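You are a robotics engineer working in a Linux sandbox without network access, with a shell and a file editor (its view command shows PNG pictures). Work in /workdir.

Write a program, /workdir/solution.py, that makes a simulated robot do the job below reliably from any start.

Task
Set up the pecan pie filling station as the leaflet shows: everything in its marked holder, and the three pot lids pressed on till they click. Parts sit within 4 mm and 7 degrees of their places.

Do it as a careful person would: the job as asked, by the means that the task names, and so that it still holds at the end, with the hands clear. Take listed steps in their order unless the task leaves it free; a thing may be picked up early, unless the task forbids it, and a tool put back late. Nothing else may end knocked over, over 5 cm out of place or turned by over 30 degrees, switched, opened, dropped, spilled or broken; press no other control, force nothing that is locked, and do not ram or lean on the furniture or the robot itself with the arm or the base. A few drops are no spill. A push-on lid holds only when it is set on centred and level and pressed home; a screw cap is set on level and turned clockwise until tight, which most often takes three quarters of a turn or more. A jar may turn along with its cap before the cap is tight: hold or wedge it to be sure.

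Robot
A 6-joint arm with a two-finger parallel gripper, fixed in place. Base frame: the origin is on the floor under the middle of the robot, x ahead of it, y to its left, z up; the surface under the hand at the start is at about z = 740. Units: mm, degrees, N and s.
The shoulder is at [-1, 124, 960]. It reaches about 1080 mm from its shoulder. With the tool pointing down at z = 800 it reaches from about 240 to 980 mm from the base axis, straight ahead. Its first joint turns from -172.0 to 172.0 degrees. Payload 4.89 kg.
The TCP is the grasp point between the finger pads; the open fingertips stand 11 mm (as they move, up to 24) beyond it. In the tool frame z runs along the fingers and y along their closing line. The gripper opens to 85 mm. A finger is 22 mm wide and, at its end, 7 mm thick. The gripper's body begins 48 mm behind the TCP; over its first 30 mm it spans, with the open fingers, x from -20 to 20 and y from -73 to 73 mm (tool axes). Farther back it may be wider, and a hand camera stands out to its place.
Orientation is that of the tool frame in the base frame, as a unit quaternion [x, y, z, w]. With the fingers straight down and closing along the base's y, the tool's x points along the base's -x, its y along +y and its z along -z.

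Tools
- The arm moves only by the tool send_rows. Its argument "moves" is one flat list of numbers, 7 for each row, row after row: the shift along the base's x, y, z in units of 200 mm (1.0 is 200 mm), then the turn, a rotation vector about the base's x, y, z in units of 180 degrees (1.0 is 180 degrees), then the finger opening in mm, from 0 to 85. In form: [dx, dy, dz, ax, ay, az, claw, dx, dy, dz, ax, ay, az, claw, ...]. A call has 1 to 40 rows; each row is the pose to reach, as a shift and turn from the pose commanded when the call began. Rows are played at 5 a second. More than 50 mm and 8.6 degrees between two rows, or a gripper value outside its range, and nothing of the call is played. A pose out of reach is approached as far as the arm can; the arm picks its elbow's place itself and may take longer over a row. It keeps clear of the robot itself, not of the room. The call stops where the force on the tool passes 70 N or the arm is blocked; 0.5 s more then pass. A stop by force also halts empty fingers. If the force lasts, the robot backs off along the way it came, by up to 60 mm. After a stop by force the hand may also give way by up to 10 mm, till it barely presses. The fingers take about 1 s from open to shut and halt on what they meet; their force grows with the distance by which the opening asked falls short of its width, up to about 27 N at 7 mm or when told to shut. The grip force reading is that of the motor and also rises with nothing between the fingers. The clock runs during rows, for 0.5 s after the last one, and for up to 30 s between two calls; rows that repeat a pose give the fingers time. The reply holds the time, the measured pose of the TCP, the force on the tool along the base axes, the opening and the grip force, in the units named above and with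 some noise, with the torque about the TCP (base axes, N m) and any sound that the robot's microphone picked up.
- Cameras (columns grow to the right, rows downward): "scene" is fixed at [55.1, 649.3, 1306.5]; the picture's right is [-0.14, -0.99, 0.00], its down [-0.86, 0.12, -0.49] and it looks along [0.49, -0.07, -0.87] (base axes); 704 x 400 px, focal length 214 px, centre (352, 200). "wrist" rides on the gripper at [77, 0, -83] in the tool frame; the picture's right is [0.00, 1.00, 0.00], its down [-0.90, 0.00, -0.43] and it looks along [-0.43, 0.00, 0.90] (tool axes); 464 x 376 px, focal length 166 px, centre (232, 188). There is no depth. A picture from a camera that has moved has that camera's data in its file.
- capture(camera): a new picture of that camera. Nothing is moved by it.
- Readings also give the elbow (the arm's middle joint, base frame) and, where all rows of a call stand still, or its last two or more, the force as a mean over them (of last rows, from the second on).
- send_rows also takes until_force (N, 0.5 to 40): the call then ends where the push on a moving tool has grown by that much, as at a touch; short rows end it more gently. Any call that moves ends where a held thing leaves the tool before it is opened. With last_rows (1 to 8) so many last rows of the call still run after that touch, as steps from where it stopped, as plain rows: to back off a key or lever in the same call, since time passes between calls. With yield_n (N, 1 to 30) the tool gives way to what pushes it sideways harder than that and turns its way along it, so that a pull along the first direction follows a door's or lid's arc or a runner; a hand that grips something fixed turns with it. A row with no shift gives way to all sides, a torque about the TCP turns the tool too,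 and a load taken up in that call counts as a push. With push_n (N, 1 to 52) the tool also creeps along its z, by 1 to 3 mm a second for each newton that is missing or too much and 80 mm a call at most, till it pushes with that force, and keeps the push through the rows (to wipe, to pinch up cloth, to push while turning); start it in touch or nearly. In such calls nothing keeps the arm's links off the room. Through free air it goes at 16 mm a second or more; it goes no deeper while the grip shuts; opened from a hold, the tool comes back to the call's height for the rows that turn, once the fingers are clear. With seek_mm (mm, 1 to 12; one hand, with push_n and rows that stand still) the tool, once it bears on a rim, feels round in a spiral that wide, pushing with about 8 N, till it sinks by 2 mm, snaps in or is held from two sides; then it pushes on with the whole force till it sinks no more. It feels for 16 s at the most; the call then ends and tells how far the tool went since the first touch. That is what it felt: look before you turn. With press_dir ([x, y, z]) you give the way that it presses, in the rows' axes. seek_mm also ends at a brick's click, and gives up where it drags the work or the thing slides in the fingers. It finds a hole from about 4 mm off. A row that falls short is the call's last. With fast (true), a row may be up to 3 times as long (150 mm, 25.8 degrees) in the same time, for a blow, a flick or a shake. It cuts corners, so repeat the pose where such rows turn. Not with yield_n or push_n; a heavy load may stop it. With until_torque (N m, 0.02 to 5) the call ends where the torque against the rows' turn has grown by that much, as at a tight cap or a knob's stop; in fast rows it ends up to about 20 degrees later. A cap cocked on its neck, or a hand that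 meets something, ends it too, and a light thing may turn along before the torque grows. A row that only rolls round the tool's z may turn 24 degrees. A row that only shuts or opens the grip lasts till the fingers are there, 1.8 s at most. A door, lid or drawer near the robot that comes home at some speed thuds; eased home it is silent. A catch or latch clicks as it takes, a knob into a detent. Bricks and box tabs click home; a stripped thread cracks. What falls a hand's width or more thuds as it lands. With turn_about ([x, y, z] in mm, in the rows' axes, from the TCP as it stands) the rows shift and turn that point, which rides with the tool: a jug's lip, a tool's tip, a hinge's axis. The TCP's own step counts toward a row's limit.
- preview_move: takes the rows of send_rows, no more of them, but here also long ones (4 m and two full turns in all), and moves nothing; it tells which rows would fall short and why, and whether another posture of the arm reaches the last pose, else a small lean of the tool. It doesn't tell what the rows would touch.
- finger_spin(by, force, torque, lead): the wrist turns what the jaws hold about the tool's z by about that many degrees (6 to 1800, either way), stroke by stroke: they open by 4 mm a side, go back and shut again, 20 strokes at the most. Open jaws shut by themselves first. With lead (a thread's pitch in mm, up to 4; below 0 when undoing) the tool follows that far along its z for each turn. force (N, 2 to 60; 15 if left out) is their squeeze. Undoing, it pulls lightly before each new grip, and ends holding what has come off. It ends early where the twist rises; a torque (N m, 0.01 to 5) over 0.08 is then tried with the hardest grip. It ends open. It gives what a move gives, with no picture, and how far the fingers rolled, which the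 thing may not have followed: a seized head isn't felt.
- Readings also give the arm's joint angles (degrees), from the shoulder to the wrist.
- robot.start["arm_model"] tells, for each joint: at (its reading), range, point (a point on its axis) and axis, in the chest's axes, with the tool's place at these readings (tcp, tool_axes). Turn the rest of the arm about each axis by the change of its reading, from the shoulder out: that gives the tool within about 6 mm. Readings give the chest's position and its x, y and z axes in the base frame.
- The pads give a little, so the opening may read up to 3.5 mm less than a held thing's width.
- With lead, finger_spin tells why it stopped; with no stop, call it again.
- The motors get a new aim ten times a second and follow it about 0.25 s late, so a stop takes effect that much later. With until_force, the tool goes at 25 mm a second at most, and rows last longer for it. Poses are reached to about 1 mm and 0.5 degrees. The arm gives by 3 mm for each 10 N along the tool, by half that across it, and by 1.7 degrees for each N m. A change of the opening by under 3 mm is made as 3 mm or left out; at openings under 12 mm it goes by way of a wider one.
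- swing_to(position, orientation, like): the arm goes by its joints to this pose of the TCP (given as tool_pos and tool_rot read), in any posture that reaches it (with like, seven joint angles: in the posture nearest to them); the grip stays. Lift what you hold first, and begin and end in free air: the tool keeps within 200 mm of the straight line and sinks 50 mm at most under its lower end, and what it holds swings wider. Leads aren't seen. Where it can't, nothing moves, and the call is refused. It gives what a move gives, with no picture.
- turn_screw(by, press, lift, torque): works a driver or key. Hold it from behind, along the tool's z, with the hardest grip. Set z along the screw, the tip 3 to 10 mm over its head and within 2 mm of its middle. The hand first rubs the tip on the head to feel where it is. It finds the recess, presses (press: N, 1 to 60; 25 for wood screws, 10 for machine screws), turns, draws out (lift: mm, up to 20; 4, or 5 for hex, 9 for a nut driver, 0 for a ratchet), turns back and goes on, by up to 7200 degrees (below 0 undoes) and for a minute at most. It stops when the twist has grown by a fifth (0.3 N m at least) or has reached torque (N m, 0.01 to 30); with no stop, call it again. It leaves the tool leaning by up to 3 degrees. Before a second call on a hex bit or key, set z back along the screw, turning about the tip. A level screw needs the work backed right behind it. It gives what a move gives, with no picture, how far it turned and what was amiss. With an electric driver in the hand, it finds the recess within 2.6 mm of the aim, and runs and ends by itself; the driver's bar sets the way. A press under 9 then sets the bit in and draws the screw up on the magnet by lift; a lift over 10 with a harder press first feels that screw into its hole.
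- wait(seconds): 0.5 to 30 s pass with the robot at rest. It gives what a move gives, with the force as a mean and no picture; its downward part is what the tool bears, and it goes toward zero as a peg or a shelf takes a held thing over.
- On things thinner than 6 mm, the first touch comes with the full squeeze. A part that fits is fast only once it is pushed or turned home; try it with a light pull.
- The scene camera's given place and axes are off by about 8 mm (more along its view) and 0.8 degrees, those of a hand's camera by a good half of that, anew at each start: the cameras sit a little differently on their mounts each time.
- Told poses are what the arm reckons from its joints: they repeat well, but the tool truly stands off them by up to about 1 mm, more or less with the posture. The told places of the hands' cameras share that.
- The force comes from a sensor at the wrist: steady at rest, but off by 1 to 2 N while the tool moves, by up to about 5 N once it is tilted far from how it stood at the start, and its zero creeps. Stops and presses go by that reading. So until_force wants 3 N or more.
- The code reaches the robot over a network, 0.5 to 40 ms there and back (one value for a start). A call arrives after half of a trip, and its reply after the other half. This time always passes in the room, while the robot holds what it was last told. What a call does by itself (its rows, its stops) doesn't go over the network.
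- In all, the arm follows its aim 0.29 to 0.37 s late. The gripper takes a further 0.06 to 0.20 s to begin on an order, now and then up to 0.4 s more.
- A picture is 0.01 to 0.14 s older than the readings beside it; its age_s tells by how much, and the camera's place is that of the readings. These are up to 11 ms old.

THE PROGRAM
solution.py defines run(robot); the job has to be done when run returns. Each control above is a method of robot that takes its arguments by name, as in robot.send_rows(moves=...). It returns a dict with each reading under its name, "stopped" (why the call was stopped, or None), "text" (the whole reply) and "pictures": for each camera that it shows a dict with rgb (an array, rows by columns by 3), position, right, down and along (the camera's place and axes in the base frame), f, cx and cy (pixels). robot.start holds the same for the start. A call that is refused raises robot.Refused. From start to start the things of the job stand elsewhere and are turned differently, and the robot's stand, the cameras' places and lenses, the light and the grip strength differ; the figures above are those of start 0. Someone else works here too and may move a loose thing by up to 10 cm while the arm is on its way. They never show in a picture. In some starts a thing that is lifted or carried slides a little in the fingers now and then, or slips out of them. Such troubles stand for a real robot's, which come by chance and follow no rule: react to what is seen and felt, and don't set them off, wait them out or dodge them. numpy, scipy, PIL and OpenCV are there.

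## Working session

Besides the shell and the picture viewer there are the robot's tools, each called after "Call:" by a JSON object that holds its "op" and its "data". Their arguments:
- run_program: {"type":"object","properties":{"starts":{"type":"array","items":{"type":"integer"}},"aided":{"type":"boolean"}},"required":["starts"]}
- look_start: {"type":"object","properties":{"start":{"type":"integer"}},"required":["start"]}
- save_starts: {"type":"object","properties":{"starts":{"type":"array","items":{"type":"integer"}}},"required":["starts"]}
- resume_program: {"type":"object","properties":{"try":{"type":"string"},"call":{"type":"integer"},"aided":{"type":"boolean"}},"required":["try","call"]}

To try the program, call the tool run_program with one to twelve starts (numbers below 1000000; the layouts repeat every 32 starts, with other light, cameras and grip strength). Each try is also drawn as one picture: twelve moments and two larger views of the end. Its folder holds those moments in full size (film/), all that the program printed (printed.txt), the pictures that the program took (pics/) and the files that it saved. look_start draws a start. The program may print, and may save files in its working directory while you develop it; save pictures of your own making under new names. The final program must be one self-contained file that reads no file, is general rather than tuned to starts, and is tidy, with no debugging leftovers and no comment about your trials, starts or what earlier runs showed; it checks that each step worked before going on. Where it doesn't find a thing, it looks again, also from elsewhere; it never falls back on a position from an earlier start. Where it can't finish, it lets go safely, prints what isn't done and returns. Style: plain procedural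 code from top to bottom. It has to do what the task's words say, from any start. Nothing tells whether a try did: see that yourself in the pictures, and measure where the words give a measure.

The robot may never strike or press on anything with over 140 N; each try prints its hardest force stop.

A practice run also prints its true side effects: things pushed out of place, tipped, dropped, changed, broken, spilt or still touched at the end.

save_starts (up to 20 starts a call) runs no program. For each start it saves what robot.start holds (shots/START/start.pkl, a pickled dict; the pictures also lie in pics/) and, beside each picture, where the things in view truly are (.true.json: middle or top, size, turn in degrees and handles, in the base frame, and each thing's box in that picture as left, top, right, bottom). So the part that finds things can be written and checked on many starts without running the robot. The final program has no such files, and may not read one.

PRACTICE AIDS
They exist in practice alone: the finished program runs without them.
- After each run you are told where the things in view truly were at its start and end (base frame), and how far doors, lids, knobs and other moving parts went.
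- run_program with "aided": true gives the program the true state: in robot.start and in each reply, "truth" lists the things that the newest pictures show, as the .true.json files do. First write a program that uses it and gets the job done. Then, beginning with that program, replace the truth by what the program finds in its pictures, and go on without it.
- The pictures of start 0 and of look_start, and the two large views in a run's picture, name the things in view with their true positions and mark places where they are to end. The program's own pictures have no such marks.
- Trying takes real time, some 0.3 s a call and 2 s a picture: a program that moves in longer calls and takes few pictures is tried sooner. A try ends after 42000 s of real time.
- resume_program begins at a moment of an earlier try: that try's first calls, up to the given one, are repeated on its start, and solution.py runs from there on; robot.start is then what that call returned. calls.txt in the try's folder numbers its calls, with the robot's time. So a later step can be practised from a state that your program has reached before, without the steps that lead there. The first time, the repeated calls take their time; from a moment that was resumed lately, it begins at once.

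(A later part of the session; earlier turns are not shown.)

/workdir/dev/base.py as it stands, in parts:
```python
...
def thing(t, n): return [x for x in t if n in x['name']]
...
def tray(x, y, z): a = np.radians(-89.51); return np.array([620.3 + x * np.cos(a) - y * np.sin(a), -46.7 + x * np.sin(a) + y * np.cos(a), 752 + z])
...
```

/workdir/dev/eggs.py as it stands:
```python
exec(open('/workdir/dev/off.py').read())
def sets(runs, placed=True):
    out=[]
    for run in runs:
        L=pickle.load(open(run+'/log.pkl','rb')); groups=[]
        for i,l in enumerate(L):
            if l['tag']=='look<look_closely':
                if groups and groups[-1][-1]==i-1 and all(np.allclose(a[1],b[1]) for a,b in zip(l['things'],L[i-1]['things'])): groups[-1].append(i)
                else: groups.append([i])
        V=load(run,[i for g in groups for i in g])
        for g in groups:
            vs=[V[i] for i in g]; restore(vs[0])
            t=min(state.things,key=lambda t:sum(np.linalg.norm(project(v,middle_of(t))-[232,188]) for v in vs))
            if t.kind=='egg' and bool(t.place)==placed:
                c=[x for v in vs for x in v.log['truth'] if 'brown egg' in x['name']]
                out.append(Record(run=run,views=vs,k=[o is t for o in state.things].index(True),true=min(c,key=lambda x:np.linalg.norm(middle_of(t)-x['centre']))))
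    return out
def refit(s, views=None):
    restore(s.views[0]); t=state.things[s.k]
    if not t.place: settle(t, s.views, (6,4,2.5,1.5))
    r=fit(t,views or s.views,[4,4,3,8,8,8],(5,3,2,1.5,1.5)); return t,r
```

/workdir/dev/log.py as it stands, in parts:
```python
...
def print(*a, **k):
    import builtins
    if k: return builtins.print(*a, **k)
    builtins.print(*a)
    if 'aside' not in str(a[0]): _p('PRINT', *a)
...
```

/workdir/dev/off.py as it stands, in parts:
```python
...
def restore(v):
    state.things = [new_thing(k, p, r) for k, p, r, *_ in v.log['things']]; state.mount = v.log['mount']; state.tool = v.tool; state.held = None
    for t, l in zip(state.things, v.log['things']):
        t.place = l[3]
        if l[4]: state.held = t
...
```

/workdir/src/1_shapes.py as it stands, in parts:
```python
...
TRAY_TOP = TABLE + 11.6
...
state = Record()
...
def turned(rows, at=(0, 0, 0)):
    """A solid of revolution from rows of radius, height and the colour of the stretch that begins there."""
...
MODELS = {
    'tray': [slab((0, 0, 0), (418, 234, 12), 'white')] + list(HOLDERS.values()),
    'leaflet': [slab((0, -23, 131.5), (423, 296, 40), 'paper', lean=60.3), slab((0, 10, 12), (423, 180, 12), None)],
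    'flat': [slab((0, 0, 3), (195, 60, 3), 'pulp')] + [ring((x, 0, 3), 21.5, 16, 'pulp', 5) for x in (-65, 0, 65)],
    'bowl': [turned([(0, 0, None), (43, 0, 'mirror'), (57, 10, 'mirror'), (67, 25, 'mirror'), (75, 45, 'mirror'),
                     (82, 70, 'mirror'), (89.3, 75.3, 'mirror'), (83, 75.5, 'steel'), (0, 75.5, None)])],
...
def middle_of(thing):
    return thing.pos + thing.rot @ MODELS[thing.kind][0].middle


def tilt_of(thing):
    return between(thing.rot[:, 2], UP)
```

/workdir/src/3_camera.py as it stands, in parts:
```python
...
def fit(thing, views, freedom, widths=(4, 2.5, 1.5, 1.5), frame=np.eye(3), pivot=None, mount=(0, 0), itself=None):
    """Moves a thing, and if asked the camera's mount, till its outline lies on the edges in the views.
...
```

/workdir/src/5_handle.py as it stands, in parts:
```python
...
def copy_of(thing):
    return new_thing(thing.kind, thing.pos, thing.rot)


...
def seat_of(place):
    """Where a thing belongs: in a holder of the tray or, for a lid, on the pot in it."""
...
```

```bash
cd /workdir && cat > /tmp/w0.py <<'E'
exec(open('/workdir/dev/eggs.py').read())
from multiprocessing import Pool
S=sets(['runs/014_start%d'%s for s in (1,4,9,15,19,24)]+['runs/017_start24'])
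_o=outline; P=dict(cut=0,near=999,space='lab',reg=.5,centre=None,wl=.45)
def outline(thing,view,itself=None):
    p,n,w=_o(thing,view,itself)
    k=p[:,2]>TRAY_TOP+P['cut'] if thing.kind=='egg' else np.linalg.norm(p-P['centre'],axis=1)<P['near']
    return p[k],n[k],w[k]
def model(R,H,a,b,n=19):
    s=-np.cos(np.linspace(0,np.pi,n)); r=R*np.sqrt(1-s*s)*(1-a*s+b*s*s); MODELS['egg']=[turned([(x,H*(1+z),'shell') for x,z in zip(r,s)])]
for s in S:
    for v in s.views: v.lab0=v.lab.copy(); v.pos0=v.pos.copy()
def ev(opts):
    P.update(cut=0,near=999,space='lab',reg=.5,wl=.45,model=(21.15,28.5,.134,.02,19)); P.update(opts); model(*P['model']); rows=[]
    for s in S:
        restore(s.views[0]); tray=state.tray=state.things[0]; t=state.things[s.k]; P['centre']=middle_of(t)
        for v in s.views:
            x=v.rgb.astype(np.float32)/255
            v.lab={'lab':v.lab0*np.float32([P['wl']/.45,1,1]),'rgb':x*60,'lin':x**2.2*70}[P['space']].astype(np.float32); v.pos=v.pos0
        cut=P['cut']; P['cut']=0; fit(t,s.views,[4,4,3,8,8,8],(5,3,2)); P['cut']=cut
        for v in s.views:
            if P['reg']>0: c=copy_of(tray); fit(c,[v],[P['reg']]*3+[0,0,0],(3,2,1.5),itself=tray); v.pos=v.pos0-(c.pos-tray.pos)
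        for k in range(P.get('own',0)):
            for v in s.views: c=copy_of(t); fit(c,[v],[.5]*3+[0,0,0],(2,),itself=t); v.pos=v.pos-(c.pos-t.pos)
            fit(t,s.views,[4,4,3,8,8,8],(2,))
        fit(t,s.views,[4,4,3,8,8,8],(3,2,1.5,1.5)); P['own']=P.get('own',0)
        rows.append((s.true['tilt'],tilt_of(t),np.hypot(*(middle_of(t)-seat_of(t.place).pos)[:2])))
    P['own']=0
    R=np.array(rows); R=R[R[:,0]<13]; e=R[:,1]-R[:,0]; A=np.c_[R[:,1:],np.ones(len(R))]; c=np.linalg.lstsq(A,R[:,0],rcond=None)[0]
    return f"{opts} bias {e.mean():.2f} sd {e.std():.2f} max {abs(e-e.mean()).max():.1f} gap sd {np.std(R[:,2]-.05*R[:,0]):.2f} | regress {c.round(2)} sd {np.std(A@c-R[:,0]):.2f}"
def go(L):
    with Pool(2) as p:
        for r in p.imap(ev,L): print(r,flush=True)
E
cat /tmp/w0.py > /tmp/w.py; cat >> /tmp/w.py <<'E'
go([{},dict(cut=17),dict(cut=17,near=45,reg=1),dict(cut=17,near=90,reg=1),dict(cut=17,space='rgb'),dict(cut=17,space='lin'),dict(cut=17,own=3),dict(cut=14),dict(cut=20),dict(cut=17,wl=.25)])
E
python3 /tmp/w.py
```

```text
{} bias -0.33 sd 1.01 max 3.9 gap sd 0.21 | regress [0.88 0.14 0.81] sd 0.98
Still running in the background as job /tmp/bash_jobs.1000/10f3c676f347 (pid 3785).
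```

```bash
cat /tmp/bash_jobs.1000/10f3c676f347/stdout; cat /tmp/bash_jobs.1000/10f3c676f347/rc; cd /workdir; ls; ls src dev runs; wc src/*
```

```text
{} bias -0.33 sd 1.01 max 3.9 gap sd 0.21 | regress [0.88 0.14 0.81] sd 0.98
dev
pics
runs
shots
solution.py
src
start0
view
dev:
base.py
col.pkl
col.py
collect.py
det.py
det2.py
ed.py
eggs.py
gt.py
kin.py
lay.py
leaf.py
log.py
m.py
mk.sh
mont.py
off.py
pf.py
res.py
side.py
slides.py
slides2.py
sor.py
t.py
tray.npy
tray2.npy
trayfit.py
trayfit2.py
v.py
z.py

runs:
002_start1
004_start20
005_start20
006_start20
007_start20
008_start20
009_start20
010_start20
011_start0
011_start1
011_start10
011_start11
011_start2
011_start3
011_start4
011_start5
011_start6
011_start7
011_start8
011_start9
012_start5
013_start20
014_start0
014_start1
014_start15
014_start19
014_start24
014_start4
014_start6
014_start9
015_start9
016_start9
017_start24

src:
1_shapes.py
2_arm.py
3_camera.py
4_find.py
5_handle.py
6_run.py
  201  1118  8683 src/1_shapes.py
  213  1359  9776 src/2_arm.py
  206  1476 11443 src/3_camera.py
  201  1652 12397 src/4_find.py
  408  2628 19303 src/5_handle.py
   96   389  3550 src/6_run.py
 1325  8622 65152 totalcat: /tmp/bash_jobs.1000/10f3c676f347/rc: No such file or directory
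```

```bash
cd /workdir; cat src/1_shapes.py src/2_arm.py
```

```text
"""Sets up the pecan pie filling station: bowl, eggs, bottles, pots, lids and whisk, in the leaflet's order.

Every thing has a model. The model is found in the wrist camera's pictures by its colours, fitted there by its
edges, and used to keep the hand clear of it. Lengths are in mm, angles in degrees and forces in N.
"""
from itertools import islice, product
from types import SimpleNamespace as Record

import cv2
import numpy as np
from scipy.ndimage import gaussian_filter1d
from scipy.spatial.transform import Rotation

TABLE = 740.0
TRAY_TOP = TABLE + 11.6
UP = np.array([0.0, 0.0, 1.0])
AXIS = np.array([60.0, 0.0, 960.0])      # where the arm's first two joints cross
CAMERA = np.array([77.0, 0.0, -83.0])    # the wrist camera in the tool's axes

state = Record()


class Trouble(Exception):
    """A step did not work out."""


# ---------------------------------------------------------------- vectors

def unit(v):
    v = np.asarray(v, float)
    return v / (np.linalg.norm(v, axis=-1, keepdims=True) + 1e-12)


def turn(axis, angle):
    return Rotation.from_rotvec(unit(axis) * np.radians(angle)).as_matrix()


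def heading(angle):
    return np.array([np.cos(np.radians(angle)), np.sin(np.radians(angle)), 0.0])


def bearing(v):
    return np.degrees(np.arctan2(v[1], v[0]))


def between(a, b):
    return np.degrees(np.arccos(np.clip(unit(a) @ unit(b), -1, 1)))


def wrap(angle):
    return (angle + 180) % 360 - 180


def swing(a, b):
    """The shortest rotation that takes direction a to direction b."""
    return turn(np.cross(a, b), between(a, b))


def axes(z, x):
    z = unit(z)
    x = unit(x - z * (z @ x))
    return np.column_stack([x, np.cross(z, x), z])


def pointing_down(yaw, pitch=0.0):
    """The tool's axes with the fingers down, or pitched away from the camera's side."""
    return turn(UP, yaw) @ turn([0, 1, 0], 180 - pitch)


# ---------------------------------------------------------------- models

def turned(rows, at=(0, 0, 0)):
    """A solid of revolution from rows of radius, height and the colour of the stretch that begins there."""
    profile = np.array([row[:2] for row in rows], float)
    size = profile.max(0)
    mirrored = profile - [[3, 0]] * (profile[:, :1] < 0.01)
    mask = np.zeros((int(size[1] * 4) + 240, int(size[0] * 4) + 120), np.uint8)
    cv2.fillPoly(mask, [np.round((mirrored + [0, 30]) * 64).astype(np.int32)], 1, shift=4)
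    field = (cv2.distanceTransform(1 - mask, cv2.DIST_L2, 5) - cv2.distanceTransform(mask, cv2.DIST_L2, 5)) / 4
    return Record(profile=profile, colours=[row[2] for row in rows[:-1]], field=field, at=np.array(at, float),
                  middle=at + UP * size[1] / 2, span=np.hypot(size[0], size[1] / 2))


def ring(at, radius, height, colour, taper=0.0):
    return turned([(radius - taper, 0, None), (radius - taper + 3, 0, colour), (radius + 3, height, colour),
                   (radius, height, colour), (radius - taper, 0, None)], at)


def slab(at, size, colour, lean=0.0):
    """A box whose top face, of that colour, has its middle at the given point."""
    rot = turn([1, 0, 0], lean)
    half = np.array(size) / 2
    return Record(profile=None, colour=colour, at=np.array(at, float), half=half, rot=rot,
                  middle=at - rot[:, 2] * half[2], span=np.linalg.norm(half))


def pot(label, filling):
    return [turned([(0, 0, None), (25, 0, 'clear'), (27, 3, 'clear'), (27, 44.2, label), (27, 66.5, 'clear'),
                    (27, 69, 'clear'), (24.3, 74, 'clear'), (24.3, 84, filling), (0, 84, None)])]


def egg():
    s = -np.cos(np.linspace(0, np.pi, 19))
    radius = 21.15 * np.sqrt(1 - s * s) * (1 - 0.134 * s + 0.02 * s * s)
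    return [turned([(r, 28.5 * (1 + z), 'shell') for r, z in zip(radius, s)])]


HOLDERS = {'bowl': ring((-110, 22, 0), 55.7, 6, 'black'),
           'egg 1': ring((18, -80, 0), 21, 14, 'grey'),
           'egg 2': ring((95, -80, 0), 21, 14, 'grey'),
           'egg 3': ring((172, -80, 0), 21, 14, 'grey'),
           'syrup': ring((50, 78, 0), 25, 22, 'brown'),
           'bourbon': ring((140, 78, 0), 18, 22, 'orange'),
           'sugar': ring((18, -5, 0), 28.2, 18, 'yellow'),
           'pecans': ring((95, -5, 0), 28.2, 18, 'green'),
           'chocolate': ring((172, -5, 0), 28.2, 18, 'blue'),
           'whisk': ring((-178, -88, 0), 12, 34, 'black')}

MODELS = {
    'tray': [slab((0, 0, 0), (418, 234, 12), 'white')] + list(HOLDERS.values()),
    'leaflet': [slab((0, -23, 131.5), (423, 296, 40), 'paper', lean=60.3), slab((0, 10, 12), (423, 180, 12), None)],
    'flat': [slab((0, 0, 3), (195, 60, 3), 'pulp')] + [ring((x, 0, 3), 21.5, 16, 'pulp', 5) for x in (-65, 0, 65)],
    'bowl': [turned([(0, 0, None), (43, 0, 'mirror'), (57, 10, 'mirror'), (67, 25, 'mirror'), (75, 45, 'mirror'),
                     (82, 70, 'mirror'), (89.3, 75.3, 'mirror'), (83, 75.5, 'steel'), (0, 75.5, None)])],
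    'egg': egg(),
    'syrup': [turned([(0, 0, None), (21.6, 0, 'syrup'), (24.1, 2, 'syrup'), (24.1, 29.3, 'cream'), (24.1, 87, 'syrup'),
                      (18.3, 95, 'syrup'), (10.2, 109, 'syrup'), (10.2, 121, None), (12.2, 121, 'cap'),
                      (12.2, 135, 'cap'), (0, 135, None)])],
    'bourbon': [turned([(0, 0, None), (14.7, 0, 'amber'), (16.8, 2, 'amber'), (16.8, 29.4, 'cream'),
                        (16.8, 64.6, 'amber'), (12.9, 78, 'amber'), (11.6, 82, 'amber'), (11.6, 98.7, 'black'),
                        (11.6, 111.5, 'black'), (0, 111.5, None)])],
    'sugar': pot('yellow', 'sugar'),
    'pecans': pot('green', 'pecans'),
    'chocolate': pot('blue', 'chocolate'),
    'lid': [turned([(0, 0, None), (28.7, 0, 'red'), (28.7, 14, 'red'), (0, 14, None)])],
    'whisk': [turned([(0, 0, None), (8.4, 0, 'black'), (10.6, 3, 'black'), (10.6, 91, 'black'), (8, 94, 'black'),
                      (5.5, 94, 'steel'), (5.5, 111, None), (0, 111, None)]),
              turned([(0, 0, None), (5.5, 0, 'wire'), (15, 39, 'wire'), (26, 84, 'wire'), (20, 106, 'wire'),
                      (0, 116, None)], (0, 0, 111))]}

FIXTURES = ('tray', 'leaflet', 'flat')


def new_thing(kind, pos, rot):
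    return Record(kind=kind, pos=np.array(pos, float), rot=np.array(rot, float), place=None)


def part_distance(part, points):
    """How far points in the thing's own axes lie outside one of its parts."""
    if part.profile is None:
        beyond = np.abs((points - part.middle) @ part.rot) - part.half
        return np.linalg.norm(np.maximum(beyond, 0), axis=1) + np.minimum(beyond.max(1), 0)
    points = points - part.at
    row, column = (points[:, 2] + 30) * 4, np.hypot(points[:, 0], points[:, 1]) * 4
    i = np.clip(row + 0.5, 0, part.field.shape[0] - 1).astype(int)
    j = np.minimum(column + 0.5, part.field.shape[1] - 1).astype(int)
    return part.field[i, j] + np.maximum(np.hypot(row - i, column - j) - 1, 0) / 4


def distance(points, things, limit):
    """How far each point lies from the nearest of the things, up to a limit."""
    flat = points.reshape(-1, 3)
    result = np.full(len(flat), float(limit))
    if not len(flat):
        return result.reshape(points.shape[:-1])
    low, high, square = flat.min(0), flat.max(0), (flat * flat).sum(1)
    for thing in things:
        for part in MODELS[thing.kind]:
            middle, span = thing.pos + thing.rot @ part.middle, part.span + limit
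            if np.linalg.norm(middle - np.clip(middle, low, high)) < span:
                near = np.flatnonzero(square - 2 * flat @ middle < span * span - middle @ middle)
                result[near] = np.minimum(result[near], part_distance(part, (flat[near] - thing.pos) @ thing.rot))
    return result.reshape(points.shape[:-1])


def on_profile(part, t, angle):
    """Points of a solid of revolution; t counts along the rows of its profile."""
    rows = np.arange(len(part.profile))
    r, z = np.interp(t, rows, part.profile[:, 0]), np.interp(t, rows, part.profile[:, 1])
    return part.at + np.column_stack([r * np.cos(angle), r * np.sin(angle), z])


def skin(thing, step=6.0):
    """Points all over a round thing."""
    points = []
    for part in MODELS[thing.kind]:
        run = np.r_[0, np.cumsum(np.hypot(*np.diff(part.profile, axis=0).T))]
        t = np.r_[np.arange(len(run)), np.interp(np.arange(0, run[-1], step * 1.5), run, np.arange(len(run)))]
        count = int(part.profile[:, 0].max() * 6.3 / step / 4 + 1) * 4
        points.append(on_profile(part, np.repeat(t, count), np.tile(np.arange(count) * 2 * np.pi / count, len(t))))
    return thing.pos + np.vstack(points) @ thing.rot.T


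def middle_of(thing):
    return thing.pos + thing.rot @ MODELS[thing.kind][0].middle


def tilt_of(thing):
    return between(thing.rot[:, 2], UP)


# ---------------------------------------------------------------- the hand and the arm

def fingertip(opening):
    """How far the fingertips stand beyond the TCP."""
    return np.interp(opening, [0, 30, 43, 55, 70, 85], [24.2, 23.5, 22.2, 20.2, 16.5, 11])


def hand_boxes(opening):
    """The hand as boxes in the tool's axes: lower corner, upper corner and the room that each one wants."""
    tip, y = fingertip(opening), opening / 2
    finger = [((-11, y, tip - 12), (11, y + 7.5, tip), 1.5), ((-11, y, tip - 38), (11, y + 12, tip - 12), 2.5),
              ((-14, y, tip - 48), (14, y + 20, tip - 38), 4), ((-20, y - 6, -55), (20, y + 31, tip - 48), 5),
              ((-20, 30, -100), (20, max(y + 31, 62), -55), 5)]
    other = [((a[0], -b[1], a[2]), (b[0], -a[1], b[2]), room) for a, b, room in finger]
    return finger + other + [((-20, -42, -80), (20, 42, -48), 4), ((-36, -42, -200), (36, 42, -80), 6),
                             ((-56, -17, -122), (-32, 17, -85), 6), ((36, -10, -130), (66, 10, -105), 6),
                             ((63, -15, -118), (99, 15, -85), 6)]


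def hand_points(opening):
    """Points on the hand's faces in the tool's axes, and the room that each one wants."""
    opening = round(opening)
    if opening not in state.hands:
        points, rooms = [], []
        for low, high, room in hand_boxes(opening):
            lines = [np.linspace(a, b, int((b - a) / (3.5 * room)) + 2) for a, b in zip(low, high)]
            grid = np.stack(np.meshgrid(*lines), -1).reshape(-1, 3)
            grid = grid[(np.isclose(grid, low) | np.isclose(grid, high)).any(1)]
            points.append(grid)
            rooms.append(np.full(len(grid), room))
        state.hands[opening] = np.vstack(points), np.concatenate(rooms)
    return state.hands[opening]


def posture(pos, rot):
    """The last joint's angle and points along the arm's middle for a pose of the tool; None if out of reach."""
    tool = rot[:, 2]
    wrist = pos - 242 * tool - AXIS
    if np.hypot(*wrist[:2]) < 230:
        return None
    out = heading(bearing(wrist) - np.degrees(np.arcsin(133.3 / np.hypot(*wrist[:2]))))
    side = np.array([-out[1], out[0], 0])
    droop = np.arctan2(-tool @ out, -tool[2])
    link = np.cos(droop) * out - np.sin(droop) * UP
    knuckle = wrist - 99.7 * link
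    x, z = knuckle @ out, knuckle[2]
    if not 220 < np.hypot(x, z) < 812 or abs(tool @ side) > 0.92 or x < 100:
        return None
    bend = np.arccos((x * x + z * z - 425 ** 2 - 392.2 ** 2) / (2 * 425 * 392.2))
    lift = np.arctan2(x, z) - np.arctan2(392.2 * np.sin(bend), 425 + 392.2 * np.cos(bend))
    roll = np.degrees(np.arctan2(rot[:, 0] @ np.cross(link, tool), rot[:, 0] @ -link))
    if abs(roll) > 170 or np.degrees(lift) < -13 or not -60 < np.degrees(lift + bend - droop) < 265:
        return None
    elbow, end = 425 * (np.sin(lift) * out + np.cos(lift) * UP), x * out + z * UP
    forearm = np.linspace(elbow, end, 6)
    return roll, AXIS + np.vstack([forearm, (end + knuckle) / 2, knuckle, knuckle + 20 * side, wrist, wrist + 50 * tool])


def clearance(poses, opening, things, load=None, limit=25.0):
    """For each pose, the room to spare round the arm, the hand and its load (points in the tool's axes)."""
    arms = [posture(*pose) for pose in poses]
    result = np.full(len(poses), -999.0)
    able = [i for i, arm in enumerate(arms) if arm]
    if able:
        points, rooms = hand_points(opening)
        if load is not None:
            points, rooms = np.vstack([points, load]), np.r_[rooms, np.zeros(len(load))]
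        hand = np.array([poses[i][0] + points @ poses[i][1].T for i in able])
        arm = np.array([arms[i][1] for i in able])
        gaps = np.minimum(distance(hand, things, limit + 6) - rooms, 8 * (hand[..., 2] - TABLE - rooms + 0.5))
        arm_gaps = np.minimum(distance(arm, things, limit + 70), arm[..., 2] - TABLE) - 70
        result[able] = np.minimum(np.minimum(gaps.min(1), arm_gaps.min(1)), limit)
    return result


def yaw_of(rot):
    return bearing(-(swing(rot[:, 2], -UP) @ rot)[:, 0])


def line(start, end, step=45.0, angle=7.5, curved=False):
    """Poses from one pose to another, straight or curving round the robot, in steps of at most that size."""
    (p0, r0), (p1, r1) = start, end
    yaw, roll = yaw_of(r0), wrap(yaw_of(r1) - yaw_of(r0))
    sweep = wrap(bearing(p1 - AXIS) - bearing(p0 - AXIS)) * curved
    count = int(max(np.linalg.norm(p1 - p0) / step, max(abs(roll), between(r0[:, 2], r1[:, 2])) / angle)) + 1
    while True:
        poses = [(AXIS + turn(UP, sweep * f) @ ((p0 - AXIS) * (1 - f) + turn(UP, -sweep) @ (p1 - AXIS) * f),
                  swing(-UP, r0[:, 2] * (1 - f) + r1[:, 2] * f) @ pointing_down(yaw + roll * f))
                 for f in np.arange(count + 1) / count]
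        if all(np.linalg.norm(a[0] - b[0]) <= step and np.trace(a[1].T @ b[1]) >= 1 + 2 * np.cos(np.radians(angle))
               for a, b in zip(poses, poses[1:])):
            return poses[1:]
        count += count // 5 + 1


def note(reply):
    """Keeps the readings of a reply; a held thing goes along with the tool."""
    state.reply = reply
    state.clicks += any(row.startswith('heard') and ('snap' in row or 'click' in row) for row in reply['text'].split('\n'))
    state.tool = np.array(reply['tool_pos'], float), Rotation.from_quat(reply['tool_rot']).as_matrix()
    if state.held:
        pos, rot = state.tool
        state.held.pos, state.held.rot = pos + rot @ state.in_hand[0], rot @ state.in_hand[1]


def rows_for(poses):
    pos, rot = state.aim
    return [float(value) for p, r in poses
            for value in (*(p - pos) / 200, *Rotation.from_matrix(r @ rot.T).as_rotvec() / np.pi, state.opening)]


def play(poses, opening=None, **options):
    """Sends the tool through the poses. Returns why it was stopped, or None."""
    state.opening = state.opening if opening is None else opening
    for first in range(0, len(poses), 40):
        note(state.robot.send_rows(moves=rows_for(poses[first:first + 40]), **options))
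        if state.reply['stopped'] or 'out of reach' in state.reply['text']:
            state.aim = state.tool
            return state.reply['stopped'] or 'a pose was out of reach'
        state.aim = poses[first:first + 40][-1]
    return None


def move(poses, opening=None):
    stopped = play(poses + poses[-1:], opening)
    if stopped:
        raise Trouble('the arm was stopped: ' + stopped)


def shift(by, step=20.0):
    move(line(state.aim, (state.aim[0] + by, state.aim[1]), step=step))


def set_fingers(opening):
    if play([state.aim] * 2, opening):
        raise Trouble('the fingers were stopped')


def others(*but):
    return [thing for thing in state.things if not any(thing is one for one in but)]


def load_points():
    return (skin(state.held) - state.tool[0]) @ state.tool[1] if state.held else None


def lifted(pose, height):
    """A pose raised to a height, and drawn in or out as far as the arm needs for that."""
    pos, rot = pose
    out = heading(bearing(pos - AXIS))
    for by in (0, -20, 20, -45, 45, -80, 80, -130, 130):
        above = np.r_[pos[:2], height] + by * out
        if posture(above, rot) and posture(above + 0.3 * by * out, rot):
            return above, rot
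    return pose


def detours(start, goal):
    """Yields the corners of ways between two poses: direct, or up, across and down, lowest first."""
    yield [start, goal]
    yaw = yaw_of(start[1]) + wrap(yaw_of(goal[1]) - yaw_of(start[1])) / 2
    for rise in (0, 20, 40, 60, 90, 120, 160, 200, 250, 300):
        height = max(start[0][2], goal[0][2]) + rise
        first, last = lifted(start, height), lifted(goal, height)
        yield [start, first, last, goal]
        middle = ((first[0] + last[0]) / 2 - AXIS)[:2]
        middle = np.r_[AXIS[:2] + unit(middle) * np.clip(np.hypot(*middle), 480, 760), height]
        for half_turn in (0, 180):
            yield [start, first, (middle, pointing_down(yaw + half_turn)), last, goal]


def through(corners, step, angle):
    return [pose for a, b in zip(corners, corners[1:]) if not (np.allclose(a[0], b[0]) and np.allclose(a[1], b[1]))
            for pose in line(a, b, step, angle, curved=True)] or corners[-1:]


def within_reach(poses):
    """Asks the robot whether its arm can follow these poses."""
    sparse = poses[::-(len(poses) // 40 + 1)][::-1]
    return 'fall short' not in state.robot.preview_move(moves=rows_for(sparse))['text']


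def route(goal, opening):
    """The lowest way to a pose that keeps well clear of everything, or else the clearest; None if there is none."""
    things, load = others(state.held), load_points()
    ends = [state.aim, goal]
    end_gaps = clearance(ends, opening, things, load)
    best, best_gap = None, -3.0
    for corners in detours(*ends):
        rows = through(corners, 35 if state.held else 46, 8.2)
        arms = [posture(*pose) for pose in rows]
        if not all(arms) or any(abs(a[0] - b[0]) > 40 for a, b in zip(arms, arms[1:])):
            continue
        poses = through(corners, 14, 6)
        wanted = np.full(len(poses), 20.0)
        for end, gap in zip(ends, end_gaps):
            away = np.array([np.hypot(*(p - end[0])[:2]) + 1.5 * between(r[:, 0], end[1][:, 0]) for p, r in poses])
            wanted = np.minimum(wanted, np.clip(gap, -6, 3) - 1 + away / 3)
        gap = (clearance(poses, opening, things, load) - wanted).min(initial=0)
        if gap > best_gap and within_reach(rows):
            best, best_gap = rows, gap
            if gap >= 0:
                break
    return best


def travel(goal, opening=None):
    poses = route(goal, max(state.reply['opening'], opening or 0))
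    if poses is None:
        raise Trouble('there is no clear way for the arm')
    move(poses, opening)
```

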